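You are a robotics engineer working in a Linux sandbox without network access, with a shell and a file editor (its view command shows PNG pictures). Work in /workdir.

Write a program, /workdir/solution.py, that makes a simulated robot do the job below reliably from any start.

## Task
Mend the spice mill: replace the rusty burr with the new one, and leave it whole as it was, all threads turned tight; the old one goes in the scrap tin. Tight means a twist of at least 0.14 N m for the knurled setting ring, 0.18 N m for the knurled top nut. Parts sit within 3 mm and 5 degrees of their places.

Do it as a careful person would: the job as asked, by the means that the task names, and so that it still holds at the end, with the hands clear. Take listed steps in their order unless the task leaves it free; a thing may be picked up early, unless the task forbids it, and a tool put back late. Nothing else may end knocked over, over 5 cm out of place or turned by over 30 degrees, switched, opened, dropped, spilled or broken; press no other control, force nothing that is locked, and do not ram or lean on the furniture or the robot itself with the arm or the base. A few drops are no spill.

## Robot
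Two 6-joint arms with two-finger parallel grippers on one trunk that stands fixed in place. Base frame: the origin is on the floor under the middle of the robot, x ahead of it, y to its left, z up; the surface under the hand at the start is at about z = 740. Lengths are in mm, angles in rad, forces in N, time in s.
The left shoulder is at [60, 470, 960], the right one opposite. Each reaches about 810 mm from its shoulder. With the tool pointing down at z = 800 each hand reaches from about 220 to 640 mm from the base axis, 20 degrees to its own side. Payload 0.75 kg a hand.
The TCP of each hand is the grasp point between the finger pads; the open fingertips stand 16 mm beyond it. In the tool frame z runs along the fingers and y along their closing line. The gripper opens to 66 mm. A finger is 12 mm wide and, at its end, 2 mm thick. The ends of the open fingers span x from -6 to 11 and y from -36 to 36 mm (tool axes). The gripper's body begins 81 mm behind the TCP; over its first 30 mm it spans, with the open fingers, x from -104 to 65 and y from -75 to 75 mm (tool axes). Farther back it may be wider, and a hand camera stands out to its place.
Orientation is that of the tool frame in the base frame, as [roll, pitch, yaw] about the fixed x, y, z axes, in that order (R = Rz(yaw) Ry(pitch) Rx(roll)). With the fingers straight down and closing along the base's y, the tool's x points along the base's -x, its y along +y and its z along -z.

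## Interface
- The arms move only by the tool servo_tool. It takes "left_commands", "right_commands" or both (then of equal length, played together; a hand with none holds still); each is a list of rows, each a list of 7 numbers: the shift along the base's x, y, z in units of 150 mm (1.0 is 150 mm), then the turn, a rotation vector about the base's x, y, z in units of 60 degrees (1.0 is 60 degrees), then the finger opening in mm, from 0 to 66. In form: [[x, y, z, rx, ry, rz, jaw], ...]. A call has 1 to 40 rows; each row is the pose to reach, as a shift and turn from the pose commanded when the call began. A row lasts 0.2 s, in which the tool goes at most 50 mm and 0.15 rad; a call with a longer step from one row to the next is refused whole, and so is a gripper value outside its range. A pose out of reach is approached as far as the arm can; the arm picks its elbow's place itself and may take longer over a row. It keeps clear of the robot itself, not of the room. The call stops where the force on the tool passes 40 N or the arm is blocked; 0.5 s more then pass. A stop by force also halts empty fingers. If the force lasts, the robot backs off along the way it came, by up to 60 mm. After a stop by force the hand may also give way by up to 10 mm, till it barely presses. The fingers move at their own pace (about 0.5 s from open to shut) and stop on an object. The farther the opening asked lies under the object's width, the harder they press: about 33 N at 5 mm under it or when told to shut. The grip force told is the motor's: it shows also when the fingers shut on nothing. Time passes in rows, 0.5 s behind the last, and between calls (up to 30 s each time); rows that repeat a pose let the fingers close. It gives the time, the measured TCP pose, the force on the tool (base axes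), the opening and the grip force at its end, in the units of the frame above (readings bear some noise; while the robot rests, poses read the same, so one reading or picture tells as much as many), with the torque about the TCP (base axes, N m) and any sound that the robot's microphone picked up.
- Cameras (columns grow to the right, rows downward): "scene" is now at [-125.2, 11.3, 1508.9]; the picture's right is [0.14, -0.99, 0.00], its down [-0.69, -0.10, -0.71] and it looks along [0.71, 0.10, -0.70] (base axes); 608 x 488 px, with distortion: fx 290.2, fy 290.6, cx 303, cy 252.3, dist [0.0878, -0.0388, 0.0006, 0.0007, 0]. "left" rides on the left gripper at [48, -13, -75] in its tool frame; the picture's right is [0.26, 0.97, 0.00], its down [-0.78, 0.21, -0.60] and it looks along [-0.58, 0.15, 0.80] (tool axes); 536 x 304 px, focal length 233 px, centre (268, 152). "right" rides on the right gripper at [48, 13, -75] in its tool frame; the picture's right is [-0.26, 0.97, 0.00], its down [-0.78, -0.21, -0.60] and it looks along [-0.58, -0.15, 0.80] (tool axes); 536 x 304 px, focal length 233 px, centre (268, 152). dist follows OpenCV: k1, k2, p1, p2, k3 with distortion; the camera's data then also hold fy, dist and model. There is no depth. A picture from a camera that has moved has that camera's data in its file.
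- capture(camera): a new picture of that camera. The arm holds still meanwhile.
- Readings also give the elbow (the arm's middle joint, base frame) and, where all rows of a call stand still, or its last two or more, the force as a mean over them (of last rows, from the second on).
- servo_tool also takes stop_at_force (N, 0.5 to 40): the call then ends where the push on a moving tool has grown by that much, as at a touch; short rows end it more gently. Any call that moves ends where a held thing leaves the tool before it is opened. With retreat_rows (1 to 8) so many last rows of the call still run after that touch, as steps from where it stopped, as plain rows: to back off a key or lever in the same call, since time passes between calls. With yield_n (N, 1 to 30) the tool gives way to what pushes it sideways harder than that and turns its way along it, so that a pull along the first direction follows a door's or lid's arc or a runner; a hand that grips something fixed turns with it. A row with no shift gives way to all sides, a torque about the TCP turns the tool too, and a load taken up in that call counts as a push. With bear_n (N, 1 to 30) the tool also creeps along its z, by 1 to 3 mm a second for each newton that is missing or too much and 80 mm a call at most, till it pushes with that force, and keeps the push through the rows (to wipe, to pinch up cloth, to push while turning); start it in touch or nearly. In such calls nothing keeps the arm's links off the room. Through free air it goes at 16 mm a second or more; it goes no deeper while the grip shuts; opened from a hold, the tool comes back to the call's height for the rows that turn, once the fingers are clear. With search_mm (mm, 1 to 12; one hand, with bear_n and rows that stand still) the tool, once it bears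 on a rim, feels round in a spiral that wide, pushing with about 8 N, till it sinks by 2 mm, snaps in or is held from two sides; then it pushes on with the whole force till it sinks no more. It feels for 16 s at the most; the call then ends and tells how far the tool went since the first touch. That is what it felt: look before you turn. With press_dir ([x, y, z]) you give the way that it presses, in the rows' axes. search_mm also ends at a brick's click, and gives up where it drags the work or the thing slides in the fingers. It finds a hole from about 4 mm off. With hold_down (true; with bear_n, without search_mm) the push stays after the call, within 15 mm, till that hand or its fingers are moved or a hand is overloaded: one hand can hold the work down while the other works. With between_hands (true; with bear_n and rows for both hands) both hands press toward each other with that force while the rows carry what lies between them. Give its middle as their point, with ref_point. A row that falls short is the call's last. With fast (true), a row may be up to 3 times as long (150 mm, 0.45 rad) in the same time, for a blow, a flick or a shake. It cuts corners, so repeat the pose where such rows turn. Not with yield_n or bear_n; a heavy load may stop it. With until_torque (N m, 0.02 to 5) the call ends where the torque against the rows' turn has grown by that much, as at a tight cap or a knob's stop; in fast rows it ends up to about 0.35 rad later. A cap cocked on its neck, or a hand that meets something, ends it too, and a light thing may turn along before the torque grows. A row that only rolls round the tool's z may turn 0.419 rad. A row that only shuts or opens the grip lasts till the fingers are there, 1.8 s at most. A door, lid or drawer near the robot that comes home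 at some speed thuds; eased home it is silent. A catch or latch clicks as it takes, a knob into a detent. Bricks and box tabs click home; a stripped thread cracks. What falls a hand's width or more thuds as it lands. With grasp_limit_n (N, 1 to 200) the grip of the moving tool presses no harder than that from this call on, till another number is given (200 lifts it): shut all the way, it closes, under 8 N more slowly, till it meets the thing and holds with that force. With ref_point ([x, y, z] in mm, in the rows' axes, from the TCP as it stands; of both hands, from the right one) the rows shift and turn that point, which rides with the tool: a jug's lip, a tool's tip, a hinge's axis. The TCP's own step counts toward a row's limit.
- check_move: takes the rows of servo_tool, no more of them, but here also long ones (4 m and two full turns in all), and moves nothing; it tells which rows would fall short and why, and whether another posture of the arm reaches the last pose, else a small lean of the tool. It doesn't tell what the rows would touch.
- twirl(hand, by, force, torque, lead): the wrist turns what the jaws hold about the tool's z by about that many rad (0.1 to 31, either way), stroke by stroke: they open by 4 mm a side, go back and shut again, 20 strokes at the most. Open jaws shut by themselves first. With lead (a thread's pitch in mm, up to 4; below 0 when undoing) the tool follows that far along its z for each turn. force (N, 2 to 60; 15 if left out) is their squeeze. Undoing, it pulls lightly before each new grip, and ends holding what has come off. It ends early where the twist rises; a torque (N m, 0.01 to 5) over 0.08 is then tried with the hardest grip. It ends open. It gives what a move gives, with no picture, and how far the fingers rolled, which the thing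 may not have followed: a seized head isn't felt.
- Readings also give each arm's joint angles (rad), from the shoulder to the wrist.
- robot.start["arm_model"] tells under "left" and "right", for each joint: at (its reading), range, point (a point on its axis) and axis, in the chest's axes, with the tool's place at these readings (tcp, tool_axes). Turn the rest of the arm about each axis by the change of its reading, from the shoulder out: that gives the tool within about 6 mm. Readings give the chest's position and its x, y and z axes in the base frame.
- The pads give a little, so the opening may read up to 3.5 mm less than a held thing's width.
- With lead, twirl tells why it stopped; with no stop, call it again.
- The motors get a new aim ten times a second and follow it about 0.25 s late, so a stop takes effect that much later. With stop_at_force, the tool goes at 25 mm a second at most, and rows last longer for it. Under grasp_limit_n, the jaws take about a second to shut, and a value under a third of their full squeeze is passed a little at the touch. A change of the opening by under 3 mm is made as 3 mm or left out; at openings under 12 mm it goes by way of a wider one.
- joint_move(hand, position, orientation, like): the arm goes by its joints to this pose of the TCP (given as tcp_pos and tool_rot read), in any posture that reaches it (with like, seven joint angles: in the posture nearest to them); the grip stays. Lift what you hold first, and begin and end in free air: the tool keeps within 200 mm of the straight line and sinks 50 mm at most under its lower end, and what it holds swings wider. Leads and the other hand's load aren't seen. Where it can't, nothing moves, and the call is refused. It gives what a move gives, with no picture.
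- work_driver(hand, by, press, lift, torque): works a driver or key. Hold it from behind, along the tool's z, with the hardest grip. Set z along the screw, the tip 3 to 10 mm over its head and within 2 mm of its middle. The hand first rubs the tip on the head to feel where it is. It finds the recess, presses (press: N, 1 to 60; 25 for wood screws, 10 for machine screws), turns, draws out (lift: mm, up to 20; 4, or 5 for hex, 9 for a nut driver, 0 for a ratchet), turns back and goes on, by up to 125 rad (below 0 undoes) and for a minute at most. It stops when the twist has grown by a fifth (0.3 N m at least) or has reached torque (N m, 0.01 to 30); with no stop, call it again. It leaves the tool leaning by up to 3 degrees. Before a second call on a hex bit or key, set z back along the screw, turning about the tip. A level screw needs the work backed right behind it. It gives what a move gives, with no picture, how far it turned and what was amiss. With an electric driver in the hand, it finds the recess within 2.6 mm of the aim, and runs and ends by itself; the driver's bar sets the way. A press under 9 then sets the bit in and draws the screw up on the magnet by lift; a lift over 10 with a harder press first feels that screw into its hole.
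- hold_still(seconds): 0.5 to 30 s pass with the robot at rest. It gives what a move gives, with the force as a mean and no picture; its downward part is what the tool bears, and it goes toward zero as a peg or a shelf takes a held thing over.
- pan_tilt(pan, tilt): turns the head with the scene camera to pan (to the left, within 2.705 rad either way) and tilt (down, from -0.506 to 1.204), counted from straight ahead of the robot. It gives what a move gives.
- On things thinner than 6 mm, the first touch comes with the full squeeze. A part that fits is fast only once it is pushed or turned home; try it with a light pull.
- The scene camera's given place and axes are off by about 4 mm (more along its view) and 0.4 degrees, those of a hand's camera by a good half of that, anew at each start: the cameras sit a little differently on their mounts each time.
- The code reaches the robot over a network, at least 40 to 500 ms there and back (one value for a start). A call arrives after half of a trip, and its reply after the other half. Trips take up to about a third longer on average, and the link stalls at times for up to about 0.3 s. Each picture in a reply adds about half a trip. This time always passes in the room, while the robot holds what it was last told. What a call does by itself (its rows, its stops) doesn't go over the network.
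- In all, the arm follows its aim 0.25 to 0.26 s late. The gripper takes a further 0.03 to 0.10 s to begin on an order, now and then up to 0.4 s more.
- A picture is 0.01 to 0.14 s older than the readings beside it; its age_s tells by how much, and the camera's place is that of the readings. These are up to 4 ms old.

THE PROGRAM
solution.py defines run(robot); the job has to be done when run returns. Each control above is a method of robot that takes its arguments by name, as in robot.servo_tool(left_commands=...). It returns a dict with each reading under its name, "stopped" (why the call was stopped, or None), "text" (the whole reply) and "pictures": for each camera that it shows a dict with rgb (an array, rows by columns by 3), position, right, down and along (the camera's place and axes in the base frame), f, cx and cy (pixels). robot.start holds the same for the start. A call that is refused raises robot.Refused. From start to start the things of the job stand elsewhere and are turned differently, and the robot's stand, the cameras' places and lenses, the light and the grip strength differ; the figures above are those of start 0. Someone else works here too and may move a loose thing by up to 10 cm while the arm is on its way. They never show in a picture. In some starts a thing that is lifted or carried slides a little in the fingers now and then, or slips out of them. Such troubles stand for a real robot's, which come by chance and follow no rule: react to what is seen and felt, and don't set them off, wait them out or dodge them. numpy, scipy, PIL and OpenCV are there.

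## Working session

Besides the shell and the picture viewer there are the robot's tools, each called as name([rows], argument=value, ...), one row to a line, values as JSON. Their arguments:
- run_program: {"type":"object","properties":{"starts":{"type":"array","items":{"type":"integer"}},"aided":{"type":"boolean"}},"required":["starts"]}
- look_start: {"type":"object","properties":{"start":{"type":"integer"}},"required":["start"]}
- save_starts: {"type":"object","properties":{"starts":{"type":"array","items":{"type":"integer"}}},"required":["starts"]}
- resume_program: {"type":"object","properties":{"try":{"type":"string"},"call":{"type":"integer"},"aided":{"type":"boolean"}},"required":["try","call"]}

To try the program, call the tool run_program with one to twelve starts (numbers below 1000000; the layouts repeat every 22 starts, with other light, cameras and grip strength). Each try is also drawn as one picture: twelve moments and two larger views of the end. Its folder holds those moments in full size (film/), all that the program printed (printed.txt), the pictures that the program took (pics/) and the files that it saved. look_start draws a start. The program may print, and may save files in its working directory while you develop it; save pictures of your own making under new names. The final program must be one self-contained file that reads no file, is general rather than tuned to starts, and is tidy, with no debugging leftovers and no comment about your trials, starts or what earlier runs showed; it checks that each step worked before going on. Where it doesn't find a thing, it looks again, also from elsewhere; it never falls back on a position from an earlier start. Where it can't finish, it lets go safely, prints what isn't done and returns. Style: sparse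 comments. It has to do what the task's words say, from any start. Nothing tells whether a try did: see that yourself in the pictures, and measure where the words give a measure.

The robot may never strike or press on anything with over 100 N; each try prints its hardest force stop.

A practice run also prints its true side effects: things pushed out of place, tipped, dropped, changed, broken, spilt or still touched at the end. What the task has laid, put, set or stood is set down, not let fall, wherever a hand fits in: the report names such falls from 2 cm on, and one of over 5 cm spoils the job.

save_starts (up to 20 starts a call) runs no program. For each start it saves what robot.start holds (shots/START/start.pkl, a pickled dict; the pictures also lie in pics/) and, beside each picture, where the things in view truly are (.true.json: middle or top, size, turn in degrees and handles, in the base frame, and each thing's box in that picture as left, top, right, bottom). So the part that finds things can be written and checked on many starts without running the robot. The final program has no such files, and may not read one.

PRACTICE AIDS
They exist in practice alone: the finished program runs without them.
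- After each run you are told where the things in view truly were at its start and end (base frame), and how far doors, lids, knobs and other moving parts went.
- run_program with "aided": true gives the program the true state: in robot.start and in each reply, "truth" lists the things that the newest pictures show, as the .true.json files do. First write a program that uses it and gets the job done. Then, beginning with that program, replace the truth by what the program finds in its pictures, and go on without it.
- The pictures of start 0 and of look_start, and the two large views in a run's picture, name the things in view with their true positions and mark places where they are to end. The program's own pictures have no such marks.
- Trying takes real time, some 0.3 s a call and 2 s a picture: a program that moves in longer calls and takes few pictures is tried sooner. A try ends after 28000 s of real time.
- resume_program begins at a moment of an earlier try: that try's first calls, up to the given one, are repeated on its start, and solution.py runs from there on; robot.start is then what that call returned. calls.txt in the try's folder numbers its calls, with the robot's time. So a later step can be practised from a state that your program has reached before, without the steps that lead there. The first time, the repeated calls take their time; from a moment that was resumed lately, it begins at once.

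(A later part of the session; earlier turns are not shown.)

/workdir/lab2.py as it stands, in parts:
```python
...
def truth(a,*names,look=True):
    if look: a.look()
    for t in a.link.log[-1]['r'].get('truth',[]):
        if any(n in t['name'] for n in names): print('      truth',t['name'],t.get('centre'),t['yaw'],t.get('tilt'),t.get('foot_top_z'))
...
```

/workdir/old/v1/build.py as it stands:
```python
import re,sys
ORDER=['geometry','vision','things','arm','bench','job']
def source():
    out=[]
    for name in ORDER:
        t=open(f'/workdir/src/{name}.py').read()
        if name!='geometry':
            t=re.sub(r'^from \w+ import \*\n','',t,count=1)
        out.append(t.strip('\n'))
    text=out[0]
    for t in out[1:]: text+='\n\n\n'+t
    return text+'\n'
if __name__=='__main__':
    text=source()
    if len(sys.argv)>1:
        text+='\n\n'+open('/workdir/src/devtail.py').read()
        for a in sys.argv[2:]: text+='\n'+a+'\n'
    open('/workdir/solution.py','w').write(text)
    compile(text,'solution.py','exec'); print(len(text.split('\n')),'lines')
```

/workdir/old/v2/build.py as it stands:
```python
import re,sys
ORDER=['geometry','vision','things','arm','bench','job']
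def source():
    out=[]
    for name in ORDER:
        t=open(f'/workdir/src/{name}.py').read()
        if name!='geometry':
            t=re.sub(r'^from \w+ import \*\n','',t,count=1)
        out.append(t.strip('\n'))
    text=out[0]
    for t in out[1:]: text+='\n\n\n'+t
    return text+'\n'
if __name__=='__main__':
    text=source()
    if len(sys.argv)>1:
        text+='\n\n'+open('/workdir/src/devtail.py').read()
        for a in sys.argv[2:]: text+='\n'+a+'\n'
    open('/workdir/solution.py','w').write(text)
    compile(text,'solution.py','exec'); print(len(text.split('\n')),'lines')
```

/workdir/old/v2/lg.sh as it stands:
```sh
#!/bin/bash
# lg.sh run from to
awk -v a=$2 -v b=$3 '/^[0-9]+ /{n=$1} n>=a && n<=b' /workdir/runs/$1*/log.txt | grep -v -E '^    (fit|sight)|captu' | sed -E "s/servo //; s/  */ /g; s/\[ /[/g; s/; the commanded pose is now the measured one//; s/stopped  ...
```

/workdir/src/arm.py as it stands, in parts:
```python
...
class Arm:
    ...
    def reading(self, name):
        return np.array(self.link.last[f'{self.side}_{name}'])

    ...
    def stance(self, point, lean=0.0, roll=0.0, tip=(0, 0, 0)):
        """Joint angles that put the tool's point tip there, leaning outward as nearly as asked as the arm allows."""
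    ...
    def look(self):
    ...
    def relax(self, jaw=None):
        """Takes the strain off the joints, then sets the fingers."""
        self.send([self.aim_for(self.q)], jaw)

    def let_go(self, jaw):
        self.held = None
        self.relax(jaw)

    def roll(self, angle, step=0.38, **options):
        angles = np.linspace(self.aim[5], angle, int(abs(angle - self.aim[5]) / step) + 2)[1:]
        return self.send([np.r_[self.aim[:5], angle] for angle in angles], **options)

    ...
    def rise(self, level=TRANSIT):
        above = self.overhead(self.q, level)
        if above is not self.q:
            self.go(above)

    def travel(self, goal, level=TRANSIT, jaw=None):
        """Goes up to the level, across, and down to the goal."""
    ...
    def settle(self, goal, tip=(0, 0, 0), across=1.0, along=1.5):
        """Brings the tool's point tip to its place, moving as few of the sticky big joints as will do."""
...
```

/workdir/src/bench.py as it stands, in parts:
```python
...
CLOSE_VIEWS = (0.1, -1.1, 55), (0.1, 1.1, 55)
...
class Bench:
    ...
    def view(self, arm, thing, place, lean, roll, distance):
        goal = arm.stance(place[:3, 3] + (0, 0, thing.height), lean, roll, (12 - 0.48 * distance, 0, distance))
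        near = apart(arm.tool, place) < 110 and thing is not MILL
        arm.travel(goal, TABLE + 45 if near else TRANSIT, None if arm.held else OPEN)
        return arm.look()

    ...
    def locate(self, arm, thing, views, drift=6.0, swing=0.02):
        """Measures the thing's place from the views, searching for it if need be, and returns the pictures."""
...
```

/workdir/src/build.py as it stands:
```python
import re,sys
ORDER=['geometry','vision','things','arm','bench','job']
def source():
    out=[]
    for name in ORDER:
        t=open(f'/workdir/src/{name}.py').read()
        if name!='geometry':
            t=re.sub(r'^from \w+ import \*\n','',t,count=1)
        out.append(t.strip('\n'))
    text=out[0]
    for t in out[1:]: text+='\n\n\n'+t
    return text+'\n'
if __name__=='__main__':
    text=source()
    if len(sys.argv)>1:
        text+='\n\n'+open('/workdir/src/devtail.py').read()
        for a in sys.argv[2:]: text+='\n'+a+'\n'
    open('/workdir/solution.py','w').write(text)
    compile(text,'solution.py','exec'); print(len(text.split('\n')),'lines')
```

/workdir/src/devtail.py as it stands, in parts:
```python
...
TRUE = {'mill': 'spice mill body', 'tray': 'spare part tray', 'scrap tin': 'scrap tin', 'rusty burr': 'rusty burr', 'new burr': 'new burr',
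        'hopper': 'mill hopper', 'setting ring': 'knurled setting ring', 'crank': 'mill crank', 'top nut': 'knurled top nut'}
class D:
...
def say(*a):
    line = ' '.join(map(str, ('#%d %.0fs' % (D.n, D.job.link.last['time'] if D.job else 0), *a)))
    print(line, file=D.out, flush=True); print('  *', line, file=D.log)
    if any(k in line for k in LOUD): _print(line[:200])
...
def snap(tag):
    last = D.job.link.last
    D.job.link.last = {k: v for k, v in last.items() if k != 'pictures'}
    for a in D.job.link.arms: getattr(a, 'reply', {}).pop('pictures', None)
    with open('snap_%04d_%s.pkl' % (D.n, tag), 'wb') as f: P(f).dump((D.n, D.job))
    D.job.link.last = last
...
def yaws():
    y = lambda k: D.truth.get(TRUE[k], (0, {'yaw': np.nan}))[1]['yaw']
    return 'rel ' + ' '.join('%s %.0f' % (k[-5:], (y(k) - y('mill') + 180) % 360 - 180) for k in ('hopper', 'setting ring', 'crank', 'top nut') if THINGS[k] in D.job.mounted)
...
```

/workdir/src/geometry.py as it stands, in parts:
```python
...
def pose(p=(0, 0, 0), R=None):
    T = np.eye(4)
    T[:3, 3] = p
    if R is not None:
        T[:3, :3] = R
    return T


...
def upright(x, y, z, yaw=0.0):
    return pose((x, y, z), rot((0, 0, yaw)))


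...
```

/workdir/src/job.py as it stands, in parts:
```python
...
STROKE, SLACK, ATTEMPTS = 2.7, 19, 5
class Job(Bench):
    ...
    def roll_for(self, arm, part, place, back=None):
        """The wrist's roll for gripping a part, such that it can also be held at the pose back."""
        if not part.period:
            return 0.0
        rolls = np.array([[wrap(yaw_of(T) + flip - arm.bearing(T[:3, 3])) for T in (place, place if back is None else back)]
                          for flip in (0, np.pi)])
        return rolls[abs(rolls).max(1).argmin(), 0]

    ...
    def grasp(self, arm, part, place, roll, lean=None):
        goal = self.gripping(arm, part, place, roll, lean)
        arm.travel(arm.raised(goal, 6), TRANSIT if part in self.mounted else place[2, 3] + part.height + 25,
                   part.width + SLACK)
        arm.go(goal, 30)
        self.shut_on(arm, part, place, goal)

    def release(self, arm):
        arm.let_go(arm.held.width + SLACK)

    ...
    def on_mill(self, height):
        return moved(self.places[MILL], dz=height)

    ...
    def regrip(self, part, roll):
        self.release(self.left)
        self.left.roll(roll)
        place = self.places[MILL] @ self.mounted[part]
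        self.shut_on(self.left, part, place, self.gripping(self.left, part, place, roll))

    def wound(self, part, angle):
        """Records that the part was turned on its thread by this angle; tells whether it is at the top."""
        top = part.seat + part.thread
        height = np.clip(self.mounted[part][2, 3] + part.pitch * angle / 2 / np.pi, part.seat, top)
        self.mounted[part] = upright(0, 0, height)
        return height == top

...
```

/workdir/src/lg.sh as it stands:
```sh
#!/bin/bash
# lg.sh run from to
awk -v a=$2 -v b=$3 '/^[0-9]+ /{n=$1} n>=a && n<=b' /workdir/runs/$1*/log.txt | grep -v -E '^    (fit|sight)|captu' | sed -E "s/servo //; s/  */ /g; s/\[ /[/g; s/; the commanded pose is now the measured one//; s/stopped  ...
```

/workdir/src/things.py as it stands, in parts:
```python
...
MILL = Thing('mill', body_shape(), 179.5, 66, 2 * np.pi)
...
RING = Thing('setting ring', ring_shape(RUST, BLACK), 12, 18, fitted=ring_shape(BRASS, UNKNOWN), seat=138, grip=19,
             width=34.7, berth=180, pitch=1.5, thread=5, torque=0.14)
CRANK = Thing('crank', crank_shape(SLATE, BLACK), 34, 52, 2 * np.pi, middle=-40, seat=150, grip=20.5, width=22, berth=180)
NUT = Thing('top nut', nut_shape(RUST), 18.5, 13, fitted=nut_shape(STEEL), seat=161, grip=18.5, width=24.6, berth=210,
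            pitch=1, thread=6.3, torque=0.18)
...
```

```bash
cd /workdir/src; cat > exp1.py <<'E'
def note_all(self, tag):
    arm = self.left
    tz = arm.reading('torque')[2]; F = arm.reading('ft_force')
    arm.look(); say('EXP', tag, 'j6 %.2f' % arm.q[5], 'Tz %.2f' % tz, 'F', F, 'mill', D.truth[TRUE['mill']][1]['yaw'], yaws(), 'z', [D.truth[TRUE[k]][1]['foot_top_z'][0] for k in ('setting ring', 'crank', 'top nut')], 'tilt', D.truth[TRUE['crank']][1]['tilt'])
def turn_crank(self, angle):
    arm = self.left
    knob = self.on_mill(CRANK.seat) @ upright(0, 0, 0, angle) @ pose((-80, 0, 24))
    goal = arm.stance(knob[:3, 3], 0, self.roll_for(arm, CRANK, knob), (2.5, 0, 10))
    arm.travel(goal, jaw=56); arm.settle(goal, (0, 0, 10)); arm.relax(jaw=0); arm.let_go(56); arm.rise()
    self.locate(arm, MILL, CLOSE_VIEWS, drift=3, swing=0.002)
def steps_cw(self, n, top):
    arm = self.left
    for i in range(n):
        arm.roll(arm.aim[5] - 0.08); note_all(self, 'cw')
        if arm.reading('torque')[2] > top: break
def screw_down(self, part):
    arm = self.left
    for _ in range(6):
        self.wound(part, -2 * STROKE); self.regrip(part, STROKE); note_all(self, 'stroke')
        if _ < 5: arm.roll(-STROKE, 0.3, until_torque=0.1)
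    snap('exp14')
    for i in range(12):
        arm.roll(arm.aim[5] - 0.45); note_all(self, 'coarse')
    self.regrip(part, STROKE); snap('exp14')
    steps_cw(self, 40, 0.36)
    self.release(arm); note_all(self, 'released'); arm.rise(); snap('exp14')
    self.mounted[NUT] = upright(0, 0, NUT.seat)
    self.locate(arm, MILL, CLOSE_VIEWS, drift=3)
    turn_crank(self, 0.03); note_all(self, 'straightened')
    self.grasp(arm, NUT, self.places[MILL] @ self.mounted[NUT], STROKE); note_all(self, 'gripped')
    steps_cw(self, 20, 0.36)
    self.release(arm); note_all(self, 'released')
    raise SystemExit
Job.screw_down = screw_down
LOUD = ('EXP', 'ERROR', 'PRINT')
E
python build.py dev "RESUME='/workdir/runs/027_start25/snap_0474_step14.pkl'" "$(cat exp1.py)"; ./lg.sh 027_start25 490 510 150
```

```text
1459 lines
490 838.1 l 3 p [460.6 109. 923.9] j6 2.68 F [0.5 0. 7.2] Tz -0.07 o 24.7
 * #490 838s slid down top nut height error -2.8 F [0.5 0. 7.2]
491 842.5 l 18 p [460.3 108.1 922.5] j6 -2.69 F [-0.1 0.6 5.5] Tz 0.06 o 24.5
492 843.9 l 3 p [458.7 108.6 923.3] j6 -2.69 F [-0.6 0.2 -16.4] Tz -0.02 o 24.5
493 844.8 l 1 p [458.9 108.6 923.3] j6 -2.69 F [3.1 -1.8 -7.5] Tz -0.04 o 24.5
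 * #493 845s loose False
494 846.0 l 2 p [458.5 109.2 923.9] j6 -2.69 F [-0.8 1.3 -0.4] Tz -0.01 o 43.4
495 849.7 l 15 p [459.6 108.1 925.3] j6 2.69 F [1.1 -1.2 0.8] Tz -0.03 o 43.4
496 851.1 l 3 p [458.9 109.6 926.5] j6 2.69 F [-1.5 2.8 -0.6] Tz 0.03 o 43.4
497 852.4 l 3 p [459.5 109.8 924.8] j6 2.69 F [-2. 2.8 -0.6] Tz -0.02 o 43.4
498 854.0 l 2 p [459.7 110.9 924.7] j6 2.69 F [-1.2 0.5 -0.1] Tz -0.04 o 25.0
 shut miss [-0. -1.28 0.26]
499 859.5 l 18 UT p [457.4 108.4 924.2] j6 -2.68 F [0.6 -0.7 -0.7] Tz 0.07 o 24.7
500 860.8 l 2 p [456.9 108.9 924.3] j6 -2.68 F [-0.2 0.6 -0.6] Tz -0.04 o 43.7
501 864.6 l 15 p [456.8 108.1 924.5] j6 2.69 F [0.9 -1.1 0.7] Tz -0.03 o 43.7
502 865.9 l 3 p [458.4 110.2 926.1] j6 2.69 F [-2.1 3.1 -1.5] Tz 0.01 o 43.7
503 867.1 l 3 p [459.4 109.7 922.9] j6 2.69 F [-2.6 3.1 -0.6] Tz -0.03 o 43.7
504 868.9 l 2 p [459.7 109.8 922.9] j6 2.69 F [1.4 -0.5 -0.5] Tz 0.01 o 25.0
 shut miss [0.05 -0.12 1.15]
505 875.7 l 18 UT p [455.3 106.5 922.3] j6 -2.69 F [-0.6 -0.8 2. ] Tz 0.04 o 25.0
506 877.0 l 2 p [454.4 107.2 922.7] j6 -2.69 F [-1.7 1.9 -1.2] Tz -0.01 o 43.9
507 880.9 l 15 p [455. 105.8 923. ] j6 2.69 F [2.2 -1.5 0.3] Tz -0.02 o 43.9
508 882.2 l 3 p [458.6 110. 923.7] j6 2.69 F [-1.7 0.9 -1.2] Tz 0.04 o 43.9
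509 883.5 l 3 p [459.8 107.6 924.9] j6 2.69 F [1.3 -2.4 0.4] Tz 0.0 o 43.9
510 884.8 l 3 p [459.6 108.8 922.2] j6 2.69 F [2.6 -2.2 0.3] Tz -0.01 o 43.9
```

resume_program(try="027_start25", call=474, aided=true)

```text
start 25: the program ran to its end; ended at 1034 s after 172 calls; force stops 0; side effects: none; picture: runs/029_start25/film.png
truly, at the start (base frame, mm): spice mill body middle [456.0, 102.0, 826.0], turned -109.0 degrees; new burr middle [439.0, -86.0, 761.0], turned -94.0 degrees; mill hopper middle [457.0, 102.0, 850.0], turned -109.0 degrees; mill crank middle [470.0, 140.0, 907.0], turned -109.0 degrees; knurled setting ring middle [457.0, 102.0, 884.0], turned -109.0 degrees; knurled top nut middle [457.0, 102.0, 910.0], turned -109.0 degrees; rusty burr middle [457.0, 102.0, 827.0], turned -109.0 degrees; scrap tin top [685.0, -142.0, 744.0], turned -79.0 degrees; spare part tray middle [439.0, -86.0, 746.0], turned -94.0 degrees
truly, at the end (base frame, mm): spice mill body middle [446.0, 98.0, 826.0], turned -119.0 degrees; new burr middle [446.0, 98.0, 827.0], turned -76.0 degrees; mill hopper middle [446.0, 98.0, 850.0], turned -120.0 degrees; mill crank middle [467.0, 132.0, 907.0], turned -121.0 degrees; knurled setting ring middle [447.0, 98.0, 884.0], turned 39.0 degrees; knurled top nut middle [447.0, 98.0, 910.0], turned 166.0 degrees; rusty burr middle [687.0, -141.0, 761.0], turned -165.0 degrees; scrap tin top [685.0, -142.0, 744.0], turned -79.0 degrees; spare part tray middle [440.0, -85.0, 746.0], turned -93.0 degrees; spice mill leaflet middle [807.0, 181.0, 873.0], turned -88.0 degrees; scrap tin middle [685.0, -142.0, 755.0], turned -79.0 degrees; small yellow t-shirt middle [612.0, 491.0, 774.0],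 its own corners (two of the hem, then the upper outer ends) [[612.0, 422.0, 742.0], [612.0, 479.0, 741.0], [706.0, 520.0, 741.0], [530.0, 432.0, 745.0]], the middle of its top edge [617.0, 582.0, 741.0], 21% lying open
 0
#582 968s EXP cw j6 1.97 Tz 0.19 F [-2.8  1.   0.5] mill -119.0 rel opper -1  ring 153 crank -7 p nut -33 z [878.0, 890.0, 901.0] tilt 0
#584 970s EXP cw j6 1.89 Tz 0.18 F [-4.6  1.3  0.2] mill -119.0 rel opper -1  ring 153 crank -7 p nut -38 z [878.0, 890.0, 901.0] tilt 0
#586 971s EXP cw j6 1.82 Tz 0.23 F [-1.7  0.   0.5] mill -119.0 rel opper -1  ring 153 crank -7 p nut -42 z [878.0, 890.0, 901.0] tilt 0
#588 972s EXP cw j6 1.74 Tz 0.20 F [-3.2 -0.3  1.1] mill -119.0 rel opper -1  ring 153 crank -7 p nut -47 z [878.0, 890.0, 901.0] tilt 0
#590 974s EXP cw j6 1.66 Tz 0.25 F [-3.6  0.5  0.8] mill -119.0 rel opper -1  ring 153 crank -7 p nut -52 z [878.0, 890.0, 901.0] tilt 0
#592 975s EXP cw j6 1.58 Tz 0.28 F [-3.3  0.9  1.3] mill -119.0 rel opper -1  ring 153 crank -7 p nut -56 z [878.0, 890.0, 901.0] tilt 0
#594 976s EXP cw j6 1.50 Tz 0.29 F [-3.9  0.1  0.7] mill -119.0 rel opper -1  ring 153 crank -7 p nut -61 z [878.0, 890.0, 901.0] tilt 0
#596 977s EXP cw j6 1.42 Tz 0.34 F [-4.1 -0.2 -0.3] mill -119.0 rel opper -1  ring 153 crank -7 p nut -65 z [878.0, 890.0, 901.0] tilt 0
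#598 978s EXP cw j6 1.34 Tz 0.37 F [-3.9  0.1  0. ] mill -119.0 rel opper -1  ring 153 crank -7 p nut -69 z [878.0, 890.0, 901.0] tilt 0
#600 980s EXP released j6 1.34 Tz 0.02 F [-0.6  0.7 -1.4] mill -119.0 rel opper -1  ring 153 crank -7 p nut -69 z [878.0, 890.0, 901.0] tilt 0
#625 1013s EXP straightened j6 1.12 Tz 0.00 F [-0.5 -0.5  1.5] mill -119.0 rel opper -1  ring 159 crank -1 p nut -63 z [878.0, 890.0, 901.0] tilt 0
#634 1026s EXP gripped j6 2.69 Tz -0.04 F [-0.9  1.5  0.5] mill -119.0 rel opper -1  ring 159 crank -1 p nut -63 z [878.0, 890.0, 901.0] tilt 0
#636 1027s EXP cw j6 2.62 Tz 0.13 F [ 1.9 -0.5  0. ] mill -119.0 rel opper -1  ring 159 crank -1 p nut -63 z [878.0, 890.0, 901.0] tilt 0
#638 1028s EXP cw j6 2.55 Tz 0.33 F [0.7 0.1 0.3] mill -119.0 rel opper -1  ring 159 crank -1 p nut -63 z [878.0, 890.0, 901.0] tilt 0
#640 1030s EXP cw j6 2.47 Tz 0.35 F [-0.7  0.   0.3] mill -119.0 rel opper -1  ring 159 crank -1 p nut -67 z [878.0, 890.0, 901.0] tilt 0
#642 1031s EXP cw j6 2.39 Tz 0.35 F [ 1.   1.  -0.2] mill -119.0 rel opper -1  ring 159 crank -2 p nut -71 z [878.0, 890.0, 901.0] tilt 0
#644 1032s EXP cw j6 2.31 Tz 0.39 F [ 1.5 -0.5  0.3] mill -119.0 rel opper -1  ring 158 crank -2 p nut -75 z [878.0, 890.0, 901.0] tilt 0
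#646 1034s EXP released j6 2.31 Tz -0.03 F [0.2 1.4 0.2] mill -119.0 rel opper -1  ring 158 crank -2 p nut -75 z [878.0, 890.0, 901.0] tilt 0
```

```bash
cd /workdir/runs; grep EXP 029_start25/out.txt | sed -E 's/F \[[^]]*\]//; s/rel opper//; s/  */ /g' | cut -c1-130 | head -32
```

```text
#500 856s EXP stroke j6 2.69 Tz 0.00 mill -109.0 -1 ring 153 crank 0 p nut 15 z [878.0, 878.0, 906.0] tilt 10
#507 871s EXP stroke j6 2.69 Tz 0.02 mill -111.0 -1 ring 153 crank 0 p nut 69 z [878.0, 880.0, 906.0] tilt 8
#515 887s EXP stroke j6 2.68 Tz 0.03 mill -111.0 -1 ring 153 crank 0 p nut 120 z [878.0, 882.0, 905.0] tilt 7
#522 903s EXP stroke j6 2.68 Tz -0.07 mill -119.0 -1 ring 153 crank -2 p nut -176 z [878.0, 884.0, 904.0] tilt 5
#529 918s EXP stroke j6 2.69 Tz -0.01 mill -119.0 -1 ring 153 crank -6 p nut -115 z [878.0, 886.0, 903.0] tilt 3
#536 933s EXP stroke j6 2.68 Tz -0.01 mill -119.0 -1 ring 153 crank -7 p nut -55 z [878.0, 888.0, 902.0] tilt 2
#538 934s EXP coarse j6 2.24 Tz 0.07 mill -119.0 -1 ring 153 crank -7 p nut -81 z [878.0, 888.0, 902.0] tilt 2
#540 936s EXP coarse j6 1.79 Tz 0.07 mill -119.0 -1 ring 153 crank -7 p nut -107 z [878.0, 888.0, 902.0] tilt 1
#542 937s EXP coarse j6 1.34 Tz 0.07 mill -119.0 -1 ring 153 crank -7 p nut -132 z [878.0, 889.0, 902.0] tilt 1
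#544 938s EXP coarse j6 0.89 Tz 0.06 mill -119.0 -1 ring 153 crank -7 p nut -158 z [878.0, 889.0, 902.0] tilt 1
#546 940s EXP coarse j6 0.44 Tz 0.05 mill -119.0 -1 ring 153 crank -7 p nut 176 z [878.0, 889.0, 902.0] tilt 1
#548 941s EXP coarse j6 -0.01 Tz 0.05 mill -119.0 -1 ring 153 crank -7 p nut 150 z [878.0, 889.0, 902.0] tilt 1
#550 943s EXP coarse j6 -0.46 Tz 0.06 mill -119.0 -1 ring 153 crank -7 p nut 125 z [878.0, 889.0, 902.0] tilt 1
#552 944s EXP coarse j6 -0.91 Tz 0.05 mill -119.0 -1 ring 153 crank -7 p nut 98 z [878.0, 889.0, 902.0] tilt 1
#554 945s EXP coarse j6 -1.36 Tz 0.10 mill -119.0 -1 ring 153 crank -7 p nut 73 z [878.0, 890.0, 902.0] tilt 0
#556 947s EXP coarse j6 -1.81 Tz 0.10 mill -119.0 -1 ring 153 crank -7 p nut 47 z [878.0, 890.0, 901.0] tilt 0
#558 948s EXP coarse j6 -2.26 Tz 0.06 mill -119.0 -1 ring 153 crank -7 p nut 21 z [878.0, 890.0, 901.0] tilt 0
#560 949s EXP coarse j6 -2.70 Tz 0.06 mill -119.0 -1 ring 153 crank -7 p nut -4 z [878.0, 890.0, 901.0] tilt 0
#566 959s EXP cw j6 2.61 Tz 0.08 mill -119.0 -1 ring 153 crank -7 p nut 1 z [878.0, 890.0, 901.0] tilt 0
#568 960s EXP cw j6 2.53 Tz 0.08 mill -119.0 -1 ring 153 crank -7 p nut -3 z [878.0, 890.0, 901.0] tilt 0
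#570 961s EXP cw j6 2.45 Tz 0.09 mill -119.0 -1 ring 153 crank -7 p nut -8 z [878.0, 890.0, 901.0] tilt 0
#572 962s EXP cw j6 2.37 Tz 0.05 mill -119.0 -1 ring 153 crank -7 p nut -11 z [878.0, 890.0, 901.0] tilt 0
#574 964s EXP cw j6 2.29 Tz 0.01 mill -119.0 -1 ring 153 crank -7 p nut -15 z [878.0, 890.0, 901.0] tilt 0
#576 965s EXP cw j6 2.21 Tz 0.08 mill -119.0 -1 ring 153 crank -7 p nut -20 z [878.0, 890.0, 901.0] tilt 0
#578 966s EXP cw j6 2.13 Tz 0.08 mill -119.0 -1 ring 153 crank -7 p nut -25 z [878.0, 890.0, 901.0] tilt 0
#580 967s EXP cw j6 2.05 Tz 0.11 mill -119.0 -1 ring 153 crank -7 p nut -29 z [878.0, 890.0, 901.0] tilt 0
#582 968s EXP cw j6 1.97 Tz 0.19 mill -119.0 -1 ring 153 crank -7 p nut -33 z [878.0, 890.0, 901.0] tilt 0
#584 970s EXP cw j6 1.89 Tz 0.18 mill -119.0 -1 ring 153 crank -7 p nut -38 z [878.0, 890.0, 901.0] tilt 0
#586 971s EXP cw j6 1.82 Tz 0.23 mill -119.0 -1 ring 153 crank -7 p nut -42 z [878.0, 890.0, 901.0] tilt 0
#588 972s EXP cw j6 1.74 Tz 0.20 mill -119.0 -1 ring 153 crank -7 p nut -47 z [878.0, 890.0, 901.0] tilt 0
#590 974s EXP cw j6 1.66 Tz 0.25 mill -119.0 -1 ring 153 crank -7 p nut -52 z [878.0, 890.0, 901.0] tilt 0
#592 975s EXP cw j6 1.58 Tz 0.28 mill -119.0 -1 ring 153 crank -7 p nut -56 z [878.0, 890.0, 901.0] tilt 0
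```

```bash
cd /workdir/src; ls /workdir/runs/029_start25/snap*exp*; cat > exp2.py <<'E'
def put_on(self, part):
    arm = self.left
    steps_cw(self, 40, 0.17)
    self.release(arm); note_all(self, 'released'); arm.rise()
    self.mounted[NUT] = upright(0, 0, NUT.seat)
    self.locate(arm, MILL, CLOSE_VIEWS, drift=3)
    turn_crank(self, 0.04); note_all(self, 'straightened')
    self.grasp(arm, NUT, self.places[MILL] @ self.mounted[NUT], STROKE); note_all(self, 'gripped')
    steps_cw(self, 20, 0.36)
    self.release(arm); note_all(self, 'released')
    raise SystemExit
Job.put_on = put_on
LOUD = ('ERROR', 'PRINT')
E
S=$(ls /workdir/runs/029_start25/snap*exp14.pkl | sed -n 2p); echo $S; python build.py dev "RESUME='$S'" "$(cat exp1.py)" "$(cat exp2.py)"
```

```text
/workdir/runs/029_start25/snap_0536_exp14.pkl
/workdir/runs/029_start25/snap_0564_exp14.pkl
/workdir/runs/029_start25/snap_0601_exp14.pkl
/workdir/runs/029_start25/snap_0564_exp14.pkl
1473 lines
```

resume_program(try="029_start25", call=564, aided=true)

```text
start 25: the program ran to its end; ended at 1026 s after 73 calls; force stops 0; side effects: none; picture: runs/030_start25/film.png
truly, at the start (base frame, mm): spice mill body middle [456.0, 102.0, 826.0], turned -109.0 degrees; new burr middle [439.0, -86.0, 761.0], turned -94.0 degrees; mill hopper middle [457.0, 102.0, 850.0], turned -109.0 degrees; mill crank middle [470.0, 140.0, 907.0], turned -109.0 degrees; knurled setting ring middle [457.0, 102.0, 884.0], turned -109.0 degrees; knurled top nut middle [457.0, 102.0, 910.0], turned -109.0 degrees; rusty burr middle [457.0, 102.0, 827.0], turned -109.0 degrees; scrap tin top [685.0, -142.0, 744.0], turned -79.0 degrees; spare part tray middle [439.0, -86.0, 746.0], turned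 -94.0 degrees
truly, at the end (base frame, mm): spice mill body middle [446.0, 98.0, 826.0], turned -119.0 degrees; new burr middle [446.0, 98.0, 827.0], turned -76.0 degrees; mill hopper middle [446.0, 98.0, 850.0], turned -120.0 degrees; mill crank middle [468.0, 132.0, 907.0], turned -122.0 degrees; knurled setting ring middle [447.0, 98.0, 884.0], turned 38.0 degrees; knurled top nut middle [447.0, 98.0, 910.0], turned 173.0 degrees; rusty burr middle [687.0, -141.0, 761.0], turned -165.0 degrees; scrap tin top [685.0, -142.0, 744.0], turned -79.0 degrees; spare part tray middle [440.0, -85.0, 746.0], turned -93.0 degrees; spice mill leaflet middle [807.0, 181.0, 873.0], turned -88.0 degrees; scrap tin middle [685.0, -142.0, 755.0], turned -79.0 degrees; small yellow t-shirt middle [612.0, 491.0, 774.0], its own corners (two of the hem, then the upper outer ends) [[612.0, 422.0, 742.0], [612.0, 479.0, 741.0], [706.0, 520.0, 741.0], [530.0, 432.0, 745.0]], the middle of its top edge [617.0, 582.0, 741.0], 21% lying open
```

```bash
cd /workdir/runs; grep EXP 030_start25/out.txt | sed -E 's/F \[[^]]*\]//; s/rel opper//; s/  */ /g; s/ z \[.*//' | cut -c1-130 | tail -22
```

```text
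#568 960s EXP cw j6 2.53 Tz 0.08 mill -119.0 -1 ring 153 crank -7 p nut -3
#570 961s EXP cw j6 2.45 Tz 0.07 mill -119.0 -1 ring 153 crank -7 p nut -8
#572 962s EXP cw j6 2.37 Tz 0.06 mill -119.0 -1 ring 153 crank -7 p nut -12
#574 964s EXP cw j6 2.29 Tz 0.09 mill -119.0 -1 ring 153 crank -7 p nut -16
#576 965s EXP cw j6 2.21 Tz 0.10 mill -119.0 -1 ring 153 crank -7 p nut -21
#578 966s EXP cw j6 2.13 Tz 0.15 mill -119.0 -1 ring 153 crank -7 p nut -25
#580 967s EXP cw j6 2.05 Tz 0.13 mill -119.0 -1 ring 153 crank -7 p nut -30
#582 968s EXP cw j6 1.97 Tz 0.18 mill -119.0 -1 ring 154 crank -6 p nut -36
#584 970s EXP released j6 1.97 Tz 0.01 mill -119.0 -1 ring 154 crank -6 p nut -36
#609 1003s EXP straightened j6 1.11 Tz -0.04 mill -119.0 -1 ring 164 crank 4 p nut -26
#615 1012s EXP gripped j6 2.67 Tz 0.00 mill -119.0 -1 ring 164 crank 4 p nut -26
#617 1013s EXP cw j6 2.61 Tz 0.23 mill -119.0 -1 ring 164 crank 4 p nut -30
#619 1014s EXP cw j6 2.54 Tz 0.21 mill -119.0 -1 ring 164 crank 4 p nut -34
#621 1016s EXP cw j6 2.46 Tz 0.28 mill -119.0 -1 ring 164 crank 4 p nut -38
#623 1017s EXP cw j6 2.38 Tz 0.31 mill -119.0 -1 ring 164 crank 4 p nut -42
#625 1018s EXP cw j6 2.29 Tz 0.29 mill -119.0 -1 ring 163 crank 3 p nut -46
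#627 1019s EXP cw j6 2.22 Tz 0.30 mill -119.0 -1 ring 162 crank 2 p nut -51
#629 1020s EXP cw j6 2.14 Tz 0.35 mill -119.0 -1 ring 161 crank 1 p nut -55
#631 1022s EXP cw j6 2.05 Tz 0.34 mill -119.0 -1 ring 160 crank 0 p nut -59
#633 1023s EXP cw j6 1.98 Tz 0.33 mill -119.0 -1 ring 158 crank -2 p nut -64
#635 1024s EXP cw j6 1.90 Tz 0.39 mill -119.0 -1 ring 157 crank -3 p nut -68
#637 1026s EXP released j6 1.89 Tz -0.02 mill -119.0 -1 ring 157 crank -3 p nut -68
```

```bash
cd /workdir/src; cat > exp2.py <<'E'
def put_on(self, part):
    arm = self.left
    self.mounted[NUT] = upright(0, 0, NUT.seat)
    self.locate(arm, MILL, CLOSE_VIEWS, drift=3)
    for a in (0.02, 0.17, 0.32, 0.47, 0.32, 0.17, 0.02, -0.13, -0.28, -0.43):
        knob = self.on_mill(CRANK.seat) @ upright(0, 0, 0, a) @ pose((-80, 0, 24))
        goal = arm.stance(knob[:3, 3], 0, self.roll_for(arm, CRANK, knob), (2.5, 0, 10))
        arm.travel(goal, jaw=60); arm.settle(goal, (0, 0, 10)); arm.relax(jaw=0); F = arm.reading('ft_force'); arm.let_go(60); arm.rise()
        self.view(arm, MILL, self.places[MILL], 0.1, arm.q[5], 90)
        note_all(self, 'crank to %.0f %s' % (np.degrees(a), F))
    raise SystemExit
Job.put_on = put_on
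LOUD = ('ERROR', 'PRINT')
E
python build.py dev "RESUME='/workdir/runs/029_start25/snap_0601_exp14.pkl'" "$(cat exp1.py)" "$(cat exp2.py)"
```

```text
1473 lines
```

resume_program(try="029_start25", call=601, aided=true)

```text
start 25: the program ran to its end; ended at 1126 s after 113 calls; force stops 0; side effects: none; picture: runs/031_start25/film.png
truly, at the start (base frame, mm): spice mill body middle [456.0, 102.0, 826.0], turned -109.0 degrees; new burr middle [439.0, -86.0, 761.0], turned -94.0 degrees; mill hopper middle [457.0, 102.0, 850.0], turned -109.0 degrees; mill crank middle [470.0, 140.0, 907.0], turned -109.0 degrees; knurled setting ring middle [457.0, 102.0, 884.0], turned -109.0 degrees; knurled top nut middle [457.0, 102.0, 910.0], turned -109.0 degrees; rusty burr middle [457.0, 102.0, 827.0], turned -109.0 degrees; scrap tin top [685.0, -142.0, 744.0], turned -79.0 degrees; spare part tray middle [439.0, -86.0, 746.0], turned -94.0 degrees
truly, at the end (base frame, mm): spice mill body middle [449.0, 100.0, 826.0], turned -122.0 degrees; new burr middle [450.0, 100.0, 827.0], turned -79.0 degrees; mill hopper middle [450.0, 101.0, 850.0], turned -123.0 degrees; mill crank middle [475.0, 131.0, 907.0], turned -129.0 degrees; knurled setting ring middle [450.0, 100.0, 884.0], turned 31.0 degrees; knurled top nut middle [450.0, 100.0, 910.0], turned 170.0 degrees; rusty burr middle [687.0, -141.0, 761.0], turned -165.0 degrees; scrap tin top [685.0, -142.0, 744.0], turned -79.0 degrees; spare part tray middle [440.0, -85.0, 746.0], turned -93.0 degrees; spice mill leaflet middle [807.0, 181.0, 873.0], turned -88.0 degrees; scrap tin middle [685.0, -142.0, 755.0], turned -79.0 degrees
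```

```bash
cd /workdir/runs; grep -E "EXP|ERR|PRINT" 031_start25/out.txt | sed -E 's/F \[[^]]*\]//; s/rel opper//; s/  */ /g; s/ z \[.*//' | cut -c1-150 | tail -22
```

```text
#622 1009s EXP crank to 1 [ 2.1 -0.1 0.5] j6 -1.35 Tz 0.02 mill -119.0 -1 ring 169 crank 9 p nut -53
#631 1021s EXP crank to 10 [ 0.8 -0.2 -0.2] j6 -1.19 Tz 0.04 mill -119.0 -1 ring 179 crank 18 p nut -43
#640 1032s EXP crank to 18 [0.3 0.1 0.1] j6 -1.03 Tz 0.02 mill -118.0 -1 ring -179 crank 21 p nut -41
#653 1048s EXP crank to 27 [ 3.9 1. -0.3] j6 -0.85 Tz 0.03 mill -118.0 -1 ring -177 crank 23 p nut -38
#662 1059s EXP crank to 18 [ 0.9 -1.1 -0.2] j6 -1.03 Tz 0.00 mill -118.0 -1 ring -176 crank 23 p nut -38
#673 1073s EXP crank to 10 [-1.9 2.5 -0.8] j6 -1.20 Tz 0.04 mill -118.0 -1 ring -180 crank 20 p nut -42
#682 1084s EXP crank to 1 [0.7 0. 1.3] j6 -1.36 Tz -0.01 mill -118.0 -1 ring 171 crank 11 p nut -50
#692 1096s EXP crank to -7 [-2.4 2. 0.2] j6 -1.51 Tz 0.04 mill -118.0 -1 ring 162 crank 2 p nut -59
#702 1108s EXP crank to -16 [0.1 1.8 0.8] j6 -1.66 Tz 0.02 mill -118.0 -1 ring 155 crank -5 p nut -66
#714 1126s EXP crank to -25 [-4.6 4.6 -1.2] j6 1.43 Tz -0.01 mill -122.0 -1 ring 153 crank -7 p nut -68
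```

```bash
cd /workdir/src; cat > exp2.py <<'E'
def steps_ccw(self, n, tag):
    arm = self.left
    for i in range(n):
        arm.roll(arm.aim[5] + 0.08); note_all(self, 'ccw ' + tag)
def sweep(self, angles, z):
    arm = self.left
    for a in angles:
        knob = self.on_mill(CRANK.seat) @ upright(0, 0, 0, a) @ pose((-80, 0, z))
        goal = arm.stance(knob[:3, 3], 0, self.roll_for(arm, CRANK, knob), (2.5, 0, 10))
        arm.travel(goal, jaw=62); arm.settle(goal, (0, 0, 10)); arm.relax(jaw=0); F = arm.reading('ft_force'); arm.let_go(62); arm.rise()
        self.view(arm, MILL, self.places[MILL], 0.1, arm.q[5], 90)
        note_all(self, 'crank to %.0f %s' % (np.degrees(a), F))
_take = Job.take_off
def take_off(self, part):
    arm = self.left
    self.locate(arm, MILL, CLOSE_VIEWS, drift=3)
    self.grasp(arm, NUT, self.places[MILL] @ self.mounted[NUT], -STROKE); note_all(self, 'gripped')
    steps_ccw(self, 12, 'nut')
    self.release(arm); arm.rise()
    _take(self, NUT)
    self.locate(arm, MILL, CLOSE_VIEWS, drift=3); note_all(self, 'nut off')
    sweep(self, (0.15, 0.3, 0.45, 0.2, 0, -0.15, -0.3, -0.45, -0.2, 0), 13)
    _take(self, CRANK)
    self.locate(arm, MILL, CLOSE_VIEWS, drift=3)
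    self.grasp(arm, RING, self.places[MILL] @ self.mounted[RING], -1.5); note_all(self, 'gripped')
    steps_ccw(self, 10, 'ring')
    steps_cw(self, 18, 0.36)
    self.release(arm); arm.relax(jaw=0)
    steps_ccw(self, 10, 'ring')
    self.release(arm)
    raise SystemExit
Job.take_off = take_off
LOUD = ('ERROR', 'PRINT')
E
ls /workdir/runs/027_start25/snap*step03*; python build.py dev "RESUME='$(ls /workdir/runs/027_start25/snap*step03.pkl)'" "$(cat exp1.py)" "$(cat exp2.py)"
```

```text
/workdir/runs/027_start25/snap_0064_step03.pkl
1493 lines
```

resume_program(try="027_start25", call=64, aided=true)

```text
start 25: the program ran to its end; ended at 549 s after 332 calls; force stops 0; side effects: sm ring is still touched; picture: runs/032_start25/film.png
truly, at the start (base frame, mm): spice mill body middle [456.0, 102.0, 826.0], turned -109.0 degrees; new burr middle [439.0, -86.0, 761.0], turned -94.0 degrees; mill hopper middle [457.0, 102.0, 850.0], turned -109.0 degrees; mill crank middle [470.0, 140.0, 907.0], turned -109.0 degrees; knurled setting ring middle [457.0, 102.0, 884.0], turned -109.0 degrees; knurled top nut middle [457.0, 102.0, 910.0], turned -109.0 degrees; rusty burr middle [457.0, 102.0, 827.0], turned -109.0 degrees; scrap tin top [685.0, -142.0, 744.0], turned -79.0 degrees; spare part tray middle [439.0, -86.0, 746.0], turned -94.0 degrees
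truly, at the end (base frame, mm): spice mill body middle [456.0, 102.0, 826.0], turned -109.0 degrees; new burr middle [440.0, -85.0, 761.0], turned -93.0 degrees; mill hopper middle [457.0, 102.0, 850.0], turned -109.0 degrees; mill crank middle [356.0, 284.0, 756.0], turned -100.0 degrees; knurled setting ring middle [457.0, 102.0, 884.0], turned -65.0 degrees; knurled top nut middle [499.0, 309.0, 749.0], turned 120.0 degrees; rusty burr middle [457.0, 102.0, 827.0], turned -109.0 degrees; scrap tin top [685.0, -142.0, 744.0], turned -79.0 degrees; spare part tray middle [440.0, -85.0, 746.0], turned -93.0 degrees; spice mill leaflet middle [807.0, 181.0, 873.0], turned -88.0 degrees; scrap tin middle [685.0, -142.0, 755.0], turned -79.0 degrees; small yellow t-shirt middle [612.0, 491.0, 774.0], its own corners (two of the hem, then the upper outer ends) [[612.0, 422.0, 742.0], [612.0, 479.0, 741.0], [706.0, 520.0, 741.0], [530.0, 432.0, 745.0]], the middle of its top edge [617.0, 582.0, 741.0], 21% lying open
#396 548s ERROR AttributeError: 'NoneType' object has no attribute 'width'
```

```bash
cd /workdir/runs; grep -E "EXP|ERR|PRINT" 032_start25/out.txt | sed -E 's/^#[0-9]+ [0-9]+s EXP//; s/F \[[^]]*\]//; s/rel opper//; s/  */ /g; s/ z \[.*//' | cut -c1-110
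```

```text
 gripped j6 -2.72 Tz 0.01 mill -109.0 0 ring 0 crank 0 p nut 0
 ccw nut j6 -2.65 Tz -0.13 mill -109.0 0 ring 0 crank 0 p nut 4
 ccw nut j6 -2.57 Tz -0.13 mill -109.0 0 ring 0 crank 0 p nut 8
 ccw nut j6 -2.49 Tz -0.12 mill -109.0 0 ring 0 crank 0 p nut 13
 ccw nut j6 -2.41 Tz -0.10 mill -109.0 0 ring 0 crank 0 p nut 17
 ccw nut j6 -2.33 Tz -0.11 mill -109.0 0 ring 0 crank 0 p nut 22
 ccw nut j6 -2.25 Tz -0.07 mill -109.0 0 ring 0 crank 0 p nut 27
 ccw nut j6 -2.17 Tz -0.07 mill -109.0 0 ring 0 crank 0 p nut 32
 ccw nut j6 -2.09 Tz -0.05 mill -109.0 0 ring 3 crank 1 p nut 36
 ccw nut j6 -2.00 Tz -0.05 mill -109.0 0 ring 3 crank 1 p nut 41
 ccw nut j6 -1.93 Tz -0.02 mill -109.0 0 ring 3 crank 1 p nut 45
 ccw nut j6 -1.85 Tz -0.03 mill -109.0 0 ring 3 crank 1 p nut 49
 ccw nut j6 -1.77 Tz -0.04 mill -109.0 0 ring 3 crank 1 p nut 54
 nut off j6 1.11 Tz -0.03 mill -109.0 0 ring 3 crank 0
 crank to 9 [1.3 0.5 0.4] j6 -1.23 Tz -0.02 mill -109.0 0 ring 3 crank 0
 crank to 17 [ 0.1 0.3 -0.6] j6 -1.06 Tz 0.05 mill -109.0 0 ring 3 crank -1
 crank to 26 [1.4 3.2 5. ] j6 -0.89 Tz -0.01 mill -109.0 0 ring 3 crank 0
 crank to 11 [0.4 0.5 0.6] j6 -1.18 Tz 0.03 mill -109.0 0 ring 3 crank 0
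 crank to 0 [ 1.6 -1.2 0.4] j6 -1.40 Tz 0.04 mill -109.0 0 ring 3 crank 0
 crank to -9 [ 1. -0.3 1. ] j6 -1.56 Tz 0.02 mill -109.0 0 ring 3 crank 0
 crank to -17 [-3.6 4.1 0.7] j6 1.54 Tz -0.01 mill -109.0 0 ring 3 crank 0
 crank to -26 [-0.5 1.3 5.1] j6 1.40 Tz -0.02 mill -109.0 0 ring 3 crank 0
 crank to -11 [ 1.9 -0.5 0.6] j6 -1.61 Tz 0.03 mill -109.0 0 ring 3 crank 0
 crank to 0 [ 1.7 -1.1 1.6] j6 -1.40 Tz 0.00 mill -109.0 0 ring 3 crank 0
 gripped j6 -1.51 Tz 0.05 mill -109.0 0 ring 3
 ccw ring j6 -1.44 Tz -0.14 mill -109.0 0 ring 3
 ccw ring j6 -1.37 Tz -0.26 mill -109.0 0 ring 4
 ccw ring j6 -1.28 Tz -0.29 mill -109.0 0 ring 9
 ccw ring j6 -1.20 Tz -0.21 mill -109.0 0 ring 14
 ccw ring j6 -1.12 Tz -0.15 mill -109.0 0 ring 18
 ccw ring j6 -1.04 Tz -0.17 mill -109.0 0 ring 23
 ccw ring j6 -0.96 Tz -0.06 mill -109.0 0 ring 27
 ccw ring j6 -0.88 Tz -0.08 mill -109.0 0 ring 32
 ccw ring j6 -0.80 Tz -0.08 mill -109.0 0 ring 36
 ccw ring j6 -0.72 Tz -0.05 mill -109.0 0 ring 41
 cw j6 -0.78 Tz 0.03 mill -109.0 0 ring 38
 cw j6 -0.86 Tz 0.07 mill -109.0 0 ring 33
 cw j6 -0.94 Tz 0.04 mill -109.0 0 ring 28
 cw j6 -1.02 Tz 0.10 mill -109.0 0 ring 24
 cw j6 -1.10 Tz 0.13 mill -109.0 0 ring 19
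 cw j6 -1.17 Tz 0.21 mill -109.0 0 ring 15
 cw j6 -1.25 Tz 0.24 mill -109.0 0 ring 11
 cw j6 -1.33 Tz 0.29 mill -109.0 0 ring 6
 cw j6 -1.41 Tz 0.26 mill -109.0 0 ring 2
 cw j6 -1.48 Tz 0.67 mill -109.0 0 ring 0
 ccw ring j6 -1.41 Tz -0.27 mill -109.0 0 ring 2
 ccw ring j6 -1.33 Tz -0.29 mill -109.0 0 ring 7
 ccw ring j6 -1.26 Tz -0.20 mill -109.0 0 ring 11
 ccw ring j6 -1.17 Tz -0.15 mill -109.0 0 ring 16
 ccw ring j6 -1.09 Tz -0.14 mill -109.0 0 ring 20
 ccw ring j6 -1.01 Tz -0.10 mill -109.0 0 ring 25
 ccw ring j6 -0.93 Tz -0.05 mill -109.0 0 ring 30
 ccw ring j6 -0.85 Tz -0.09 mill -109.0 0 ring 34
 ccw ring j6 -0.77 Tz -0.05 mill -109.0 0 ring 39
 ccw ring j6 -0.68 Tz -0.07 mill -109.0 0 ring 44
#396 548s ERROR AttributeError: 'NoneType' object has no attribute 'width'
```

```bash
cd /workdir/src; cat > exp2.py <<'E'
def put_on(self, part):
    arm = self.left
    self.mounted[NUT] = upright(0, 0, NUT.seat)
    self.locate(arm, MILL, CLOSE_VIEWS, drift=3)
    self.grasp(arm, NUT, self.places[MILL] @ self.mounted[NUT], 0); note_all(self, 'gripped')
    for i in range(10):
        arm.roll(arm.aim[5] + 0.16); note_all(self, 'ccw')
    self.release(arm); arm.rise()
    turn_crank(self, -0.13); note_all(self, 'straightened')
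    self.grasp(arm, NUT, self.places[MILL] @ self.mounted[NUT], STROKE); note_all(self, 'gripped')
    for i in range(16):
        arm.roll(arm.aim[5] - 0.16); note_all(self, 'cw')
        if arm.reading('torque')[2] > 0.5: break
    self.release(arm); note_all(self, 'released')
    raise SystemExit
Job.put_on = put_on
LOUD = ('ERROR', 'PRINT')
E
python build.py dev "RESUME='/workdir/runs/029_start25/snap_0601_exp14.pkl'" "$(cat exp1.py)" "$(cat exp2.py)"
```

```text
1477 lines
```

resume_program(try="029_start25", call=601, aided=true)

```text
start 25: the program ran to its end; ended at 1064 s after 91 calls; force stops 0; side effects: none; picture: runs/033_start25/film.png
truly, at the start (base frame, mm): spice mill body middle [456.0, 102.0, 826.0], turned -109.0 degrees; new burr middle [439.0, -86.0, 761.0], turned -94.0 degrees; mill hopper middle [457.0, 102.0, 850.0], turned -109.0 degrees; mill crank middle [470.0, 140.0, 907.0], turned -109.0 degrees; knurled setting ring middle [457.0, 102.0, 884.0], turned -109.0 degrees; knurled top nut middle [457.0, 102.0, 910.0], turned -109.0 degrees; rusty burr middle [457.0, 102.0, 827.0], turned -109.0 degrees; scrap tin top [685.0, -142.0, 744.0], turned -79.0 degrees; spare part tray middle [439.0, -86.0, 746.0], turned -94.0 degrees
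truly, at the end (base frame, mm): spice mill body middle [443.0, 97.0, 826.0], turned -122.0 degrees; new burr middle [443.0, 97.0, 827.0], turned -79.0 degrees; mill hopper middle [443.0, 97.0, 850.0], turned -123.0 degrees; mill crank middle [464.0, 131.0, 907.0], turned -122.0 degrees; knurled setting ring middle [443.0, 97.0, 884.0], turned 31.0 degrees; knurled top nut middle [443.0, 97.0, 910.0], turned 152.0 degrees; rusty burr middle [687.0, -141.0, 761.0], turned -165.0 degrees; scrap tin top [685.0, -142.0, 744.0], turned -79.0 degrees; spare part tray middle [440.0, -85.0, 746.0], turned -93.0 degrees; spice mill leaflet middle [807.0, 181.0, 873.0], turned -88.0 degrees; scrap tin middle [685.0, -142.0, 755.0], turned -79.0 degrees
```

```bash
cd /workdir/runs; grep -E "EXP|ERR|PRINT" 033_start25/out.txt | sed -E 's/^#[0-9]+ [0-9]+s EXP//; s/F \[[^]]*\]//; s/rel opper//; s/  */ /g; s/ z \[.*//' | cut -c1-110
```

```text
 gripped j6 -0.01 Tz 0.03 mill -119.0 -1 ring 153 crank -7 p nut -69
 ccw j6 0.14 Tz -0.21 mill -119.0 -1 ring 153 crank -7 p nut -61
 ccw j6 0.29 Tz -0.25 mill -119.0 -1 ring 153 crank -7 p nut -52
 ccw j6 0.45 Tz -0.21 mill -119.0 -1 ring 153 crank -7 p nut -42
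 ccw j6 0.61 Tz -0.14 mill -119.0 0 ring 157 crank -2 p nut -31
 ccw j6 0.77 Tz -0.12 mill -119.0 0 ring 157 crank -2 p nut -22
 ccw j6 0.93 Tz -0.11 mill -119.0 0 ring 157 crank -2 p nut -12
 ccw j6 1.09 Tz -0.11 mill -119.0 0 ring 157 crank -2 p nut -3
 ccw j6 1.25 Tz -0.04 mill -119.0 0 ring 157 crank -2 p nut 6
 ccw j6 1.42 Tz -0.08 mill -119.0 0 ring 157 crank -2 p nut 15
 ccw j6 1.57 Tz -0.07 mill -119.0 0 ring 157 crank -1 p nut 25
 straightened j6 1.13 Tz -0.01 mill -119.0 0 ring 157 crank 5 p nut 25
 gripped j6 2.69 Tz -0.01 mill -119.0 0 ring 157 crank 5 p nut 26
 cw j6 2.54 Tz 0.08 mill -119.0 0 ring 157 crank 5 p nut 17
 cw j6 2.37 Tz 0.05 mill -119.0 0 ring 157 crank 5 p nut 8
 cw j6 2.22 Tz 0.07 mill -119.0 0 ring 157 crank 5 p nut -1
 cw j6 2.06 Tz 0.10 mill -119.0 0 ring 157 crank 5 p nut -10
 cw j6 1.89 Tz 0.10 mill -119.0 0 ring 157 crank 4 p nut -19
 cw j6 1.74 Tz 0.16 mill -119.0 0 ring 157 crank 4 p nut -27
 cw j6 1.58 Tz 0.18 mill -119.0 0 ring 157 crank 4 p nut -31
 cw j6 1.42 Tz 0.24 mill -119.0 0 ring 157 crank 4 p nut -39
 cw j6 1.27 Tz 0.30 mill -119.0 0 ring 157 crank 4 p nut -48
 cw j6 1.11 Tz 0.35 mill -119.0 0 ring 157 crank 4 p nut -55
 cw j6 0.95 Tz 0.35 mill -119.0 0 ring 157 crank 4 p nut -63
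 cw j6 0.78 Tz 0.31 mill -120.0 0 ring 156 crank 3 p nut -71
 cw j6 0.63 Tz 0.38 mill -121.0 -1 ring 153 crank 0 p nut -78
 cw j6 0.47 Tz 0.37 mill -121.0 -1 ring 153 crank 0 p nut -86
 cw j6 0.31 Tz 0.29 mill -122.0 -1 ring 153 crank 0 p nut -86
 cw j6 0.14 Tz 0.22 mill -122.0 -1 ring 153 crank 0 p nut -86
 released j6 0.14 Tz 0.01 mill -122.0 -1 ring 153 crank 0 p nut -86
```

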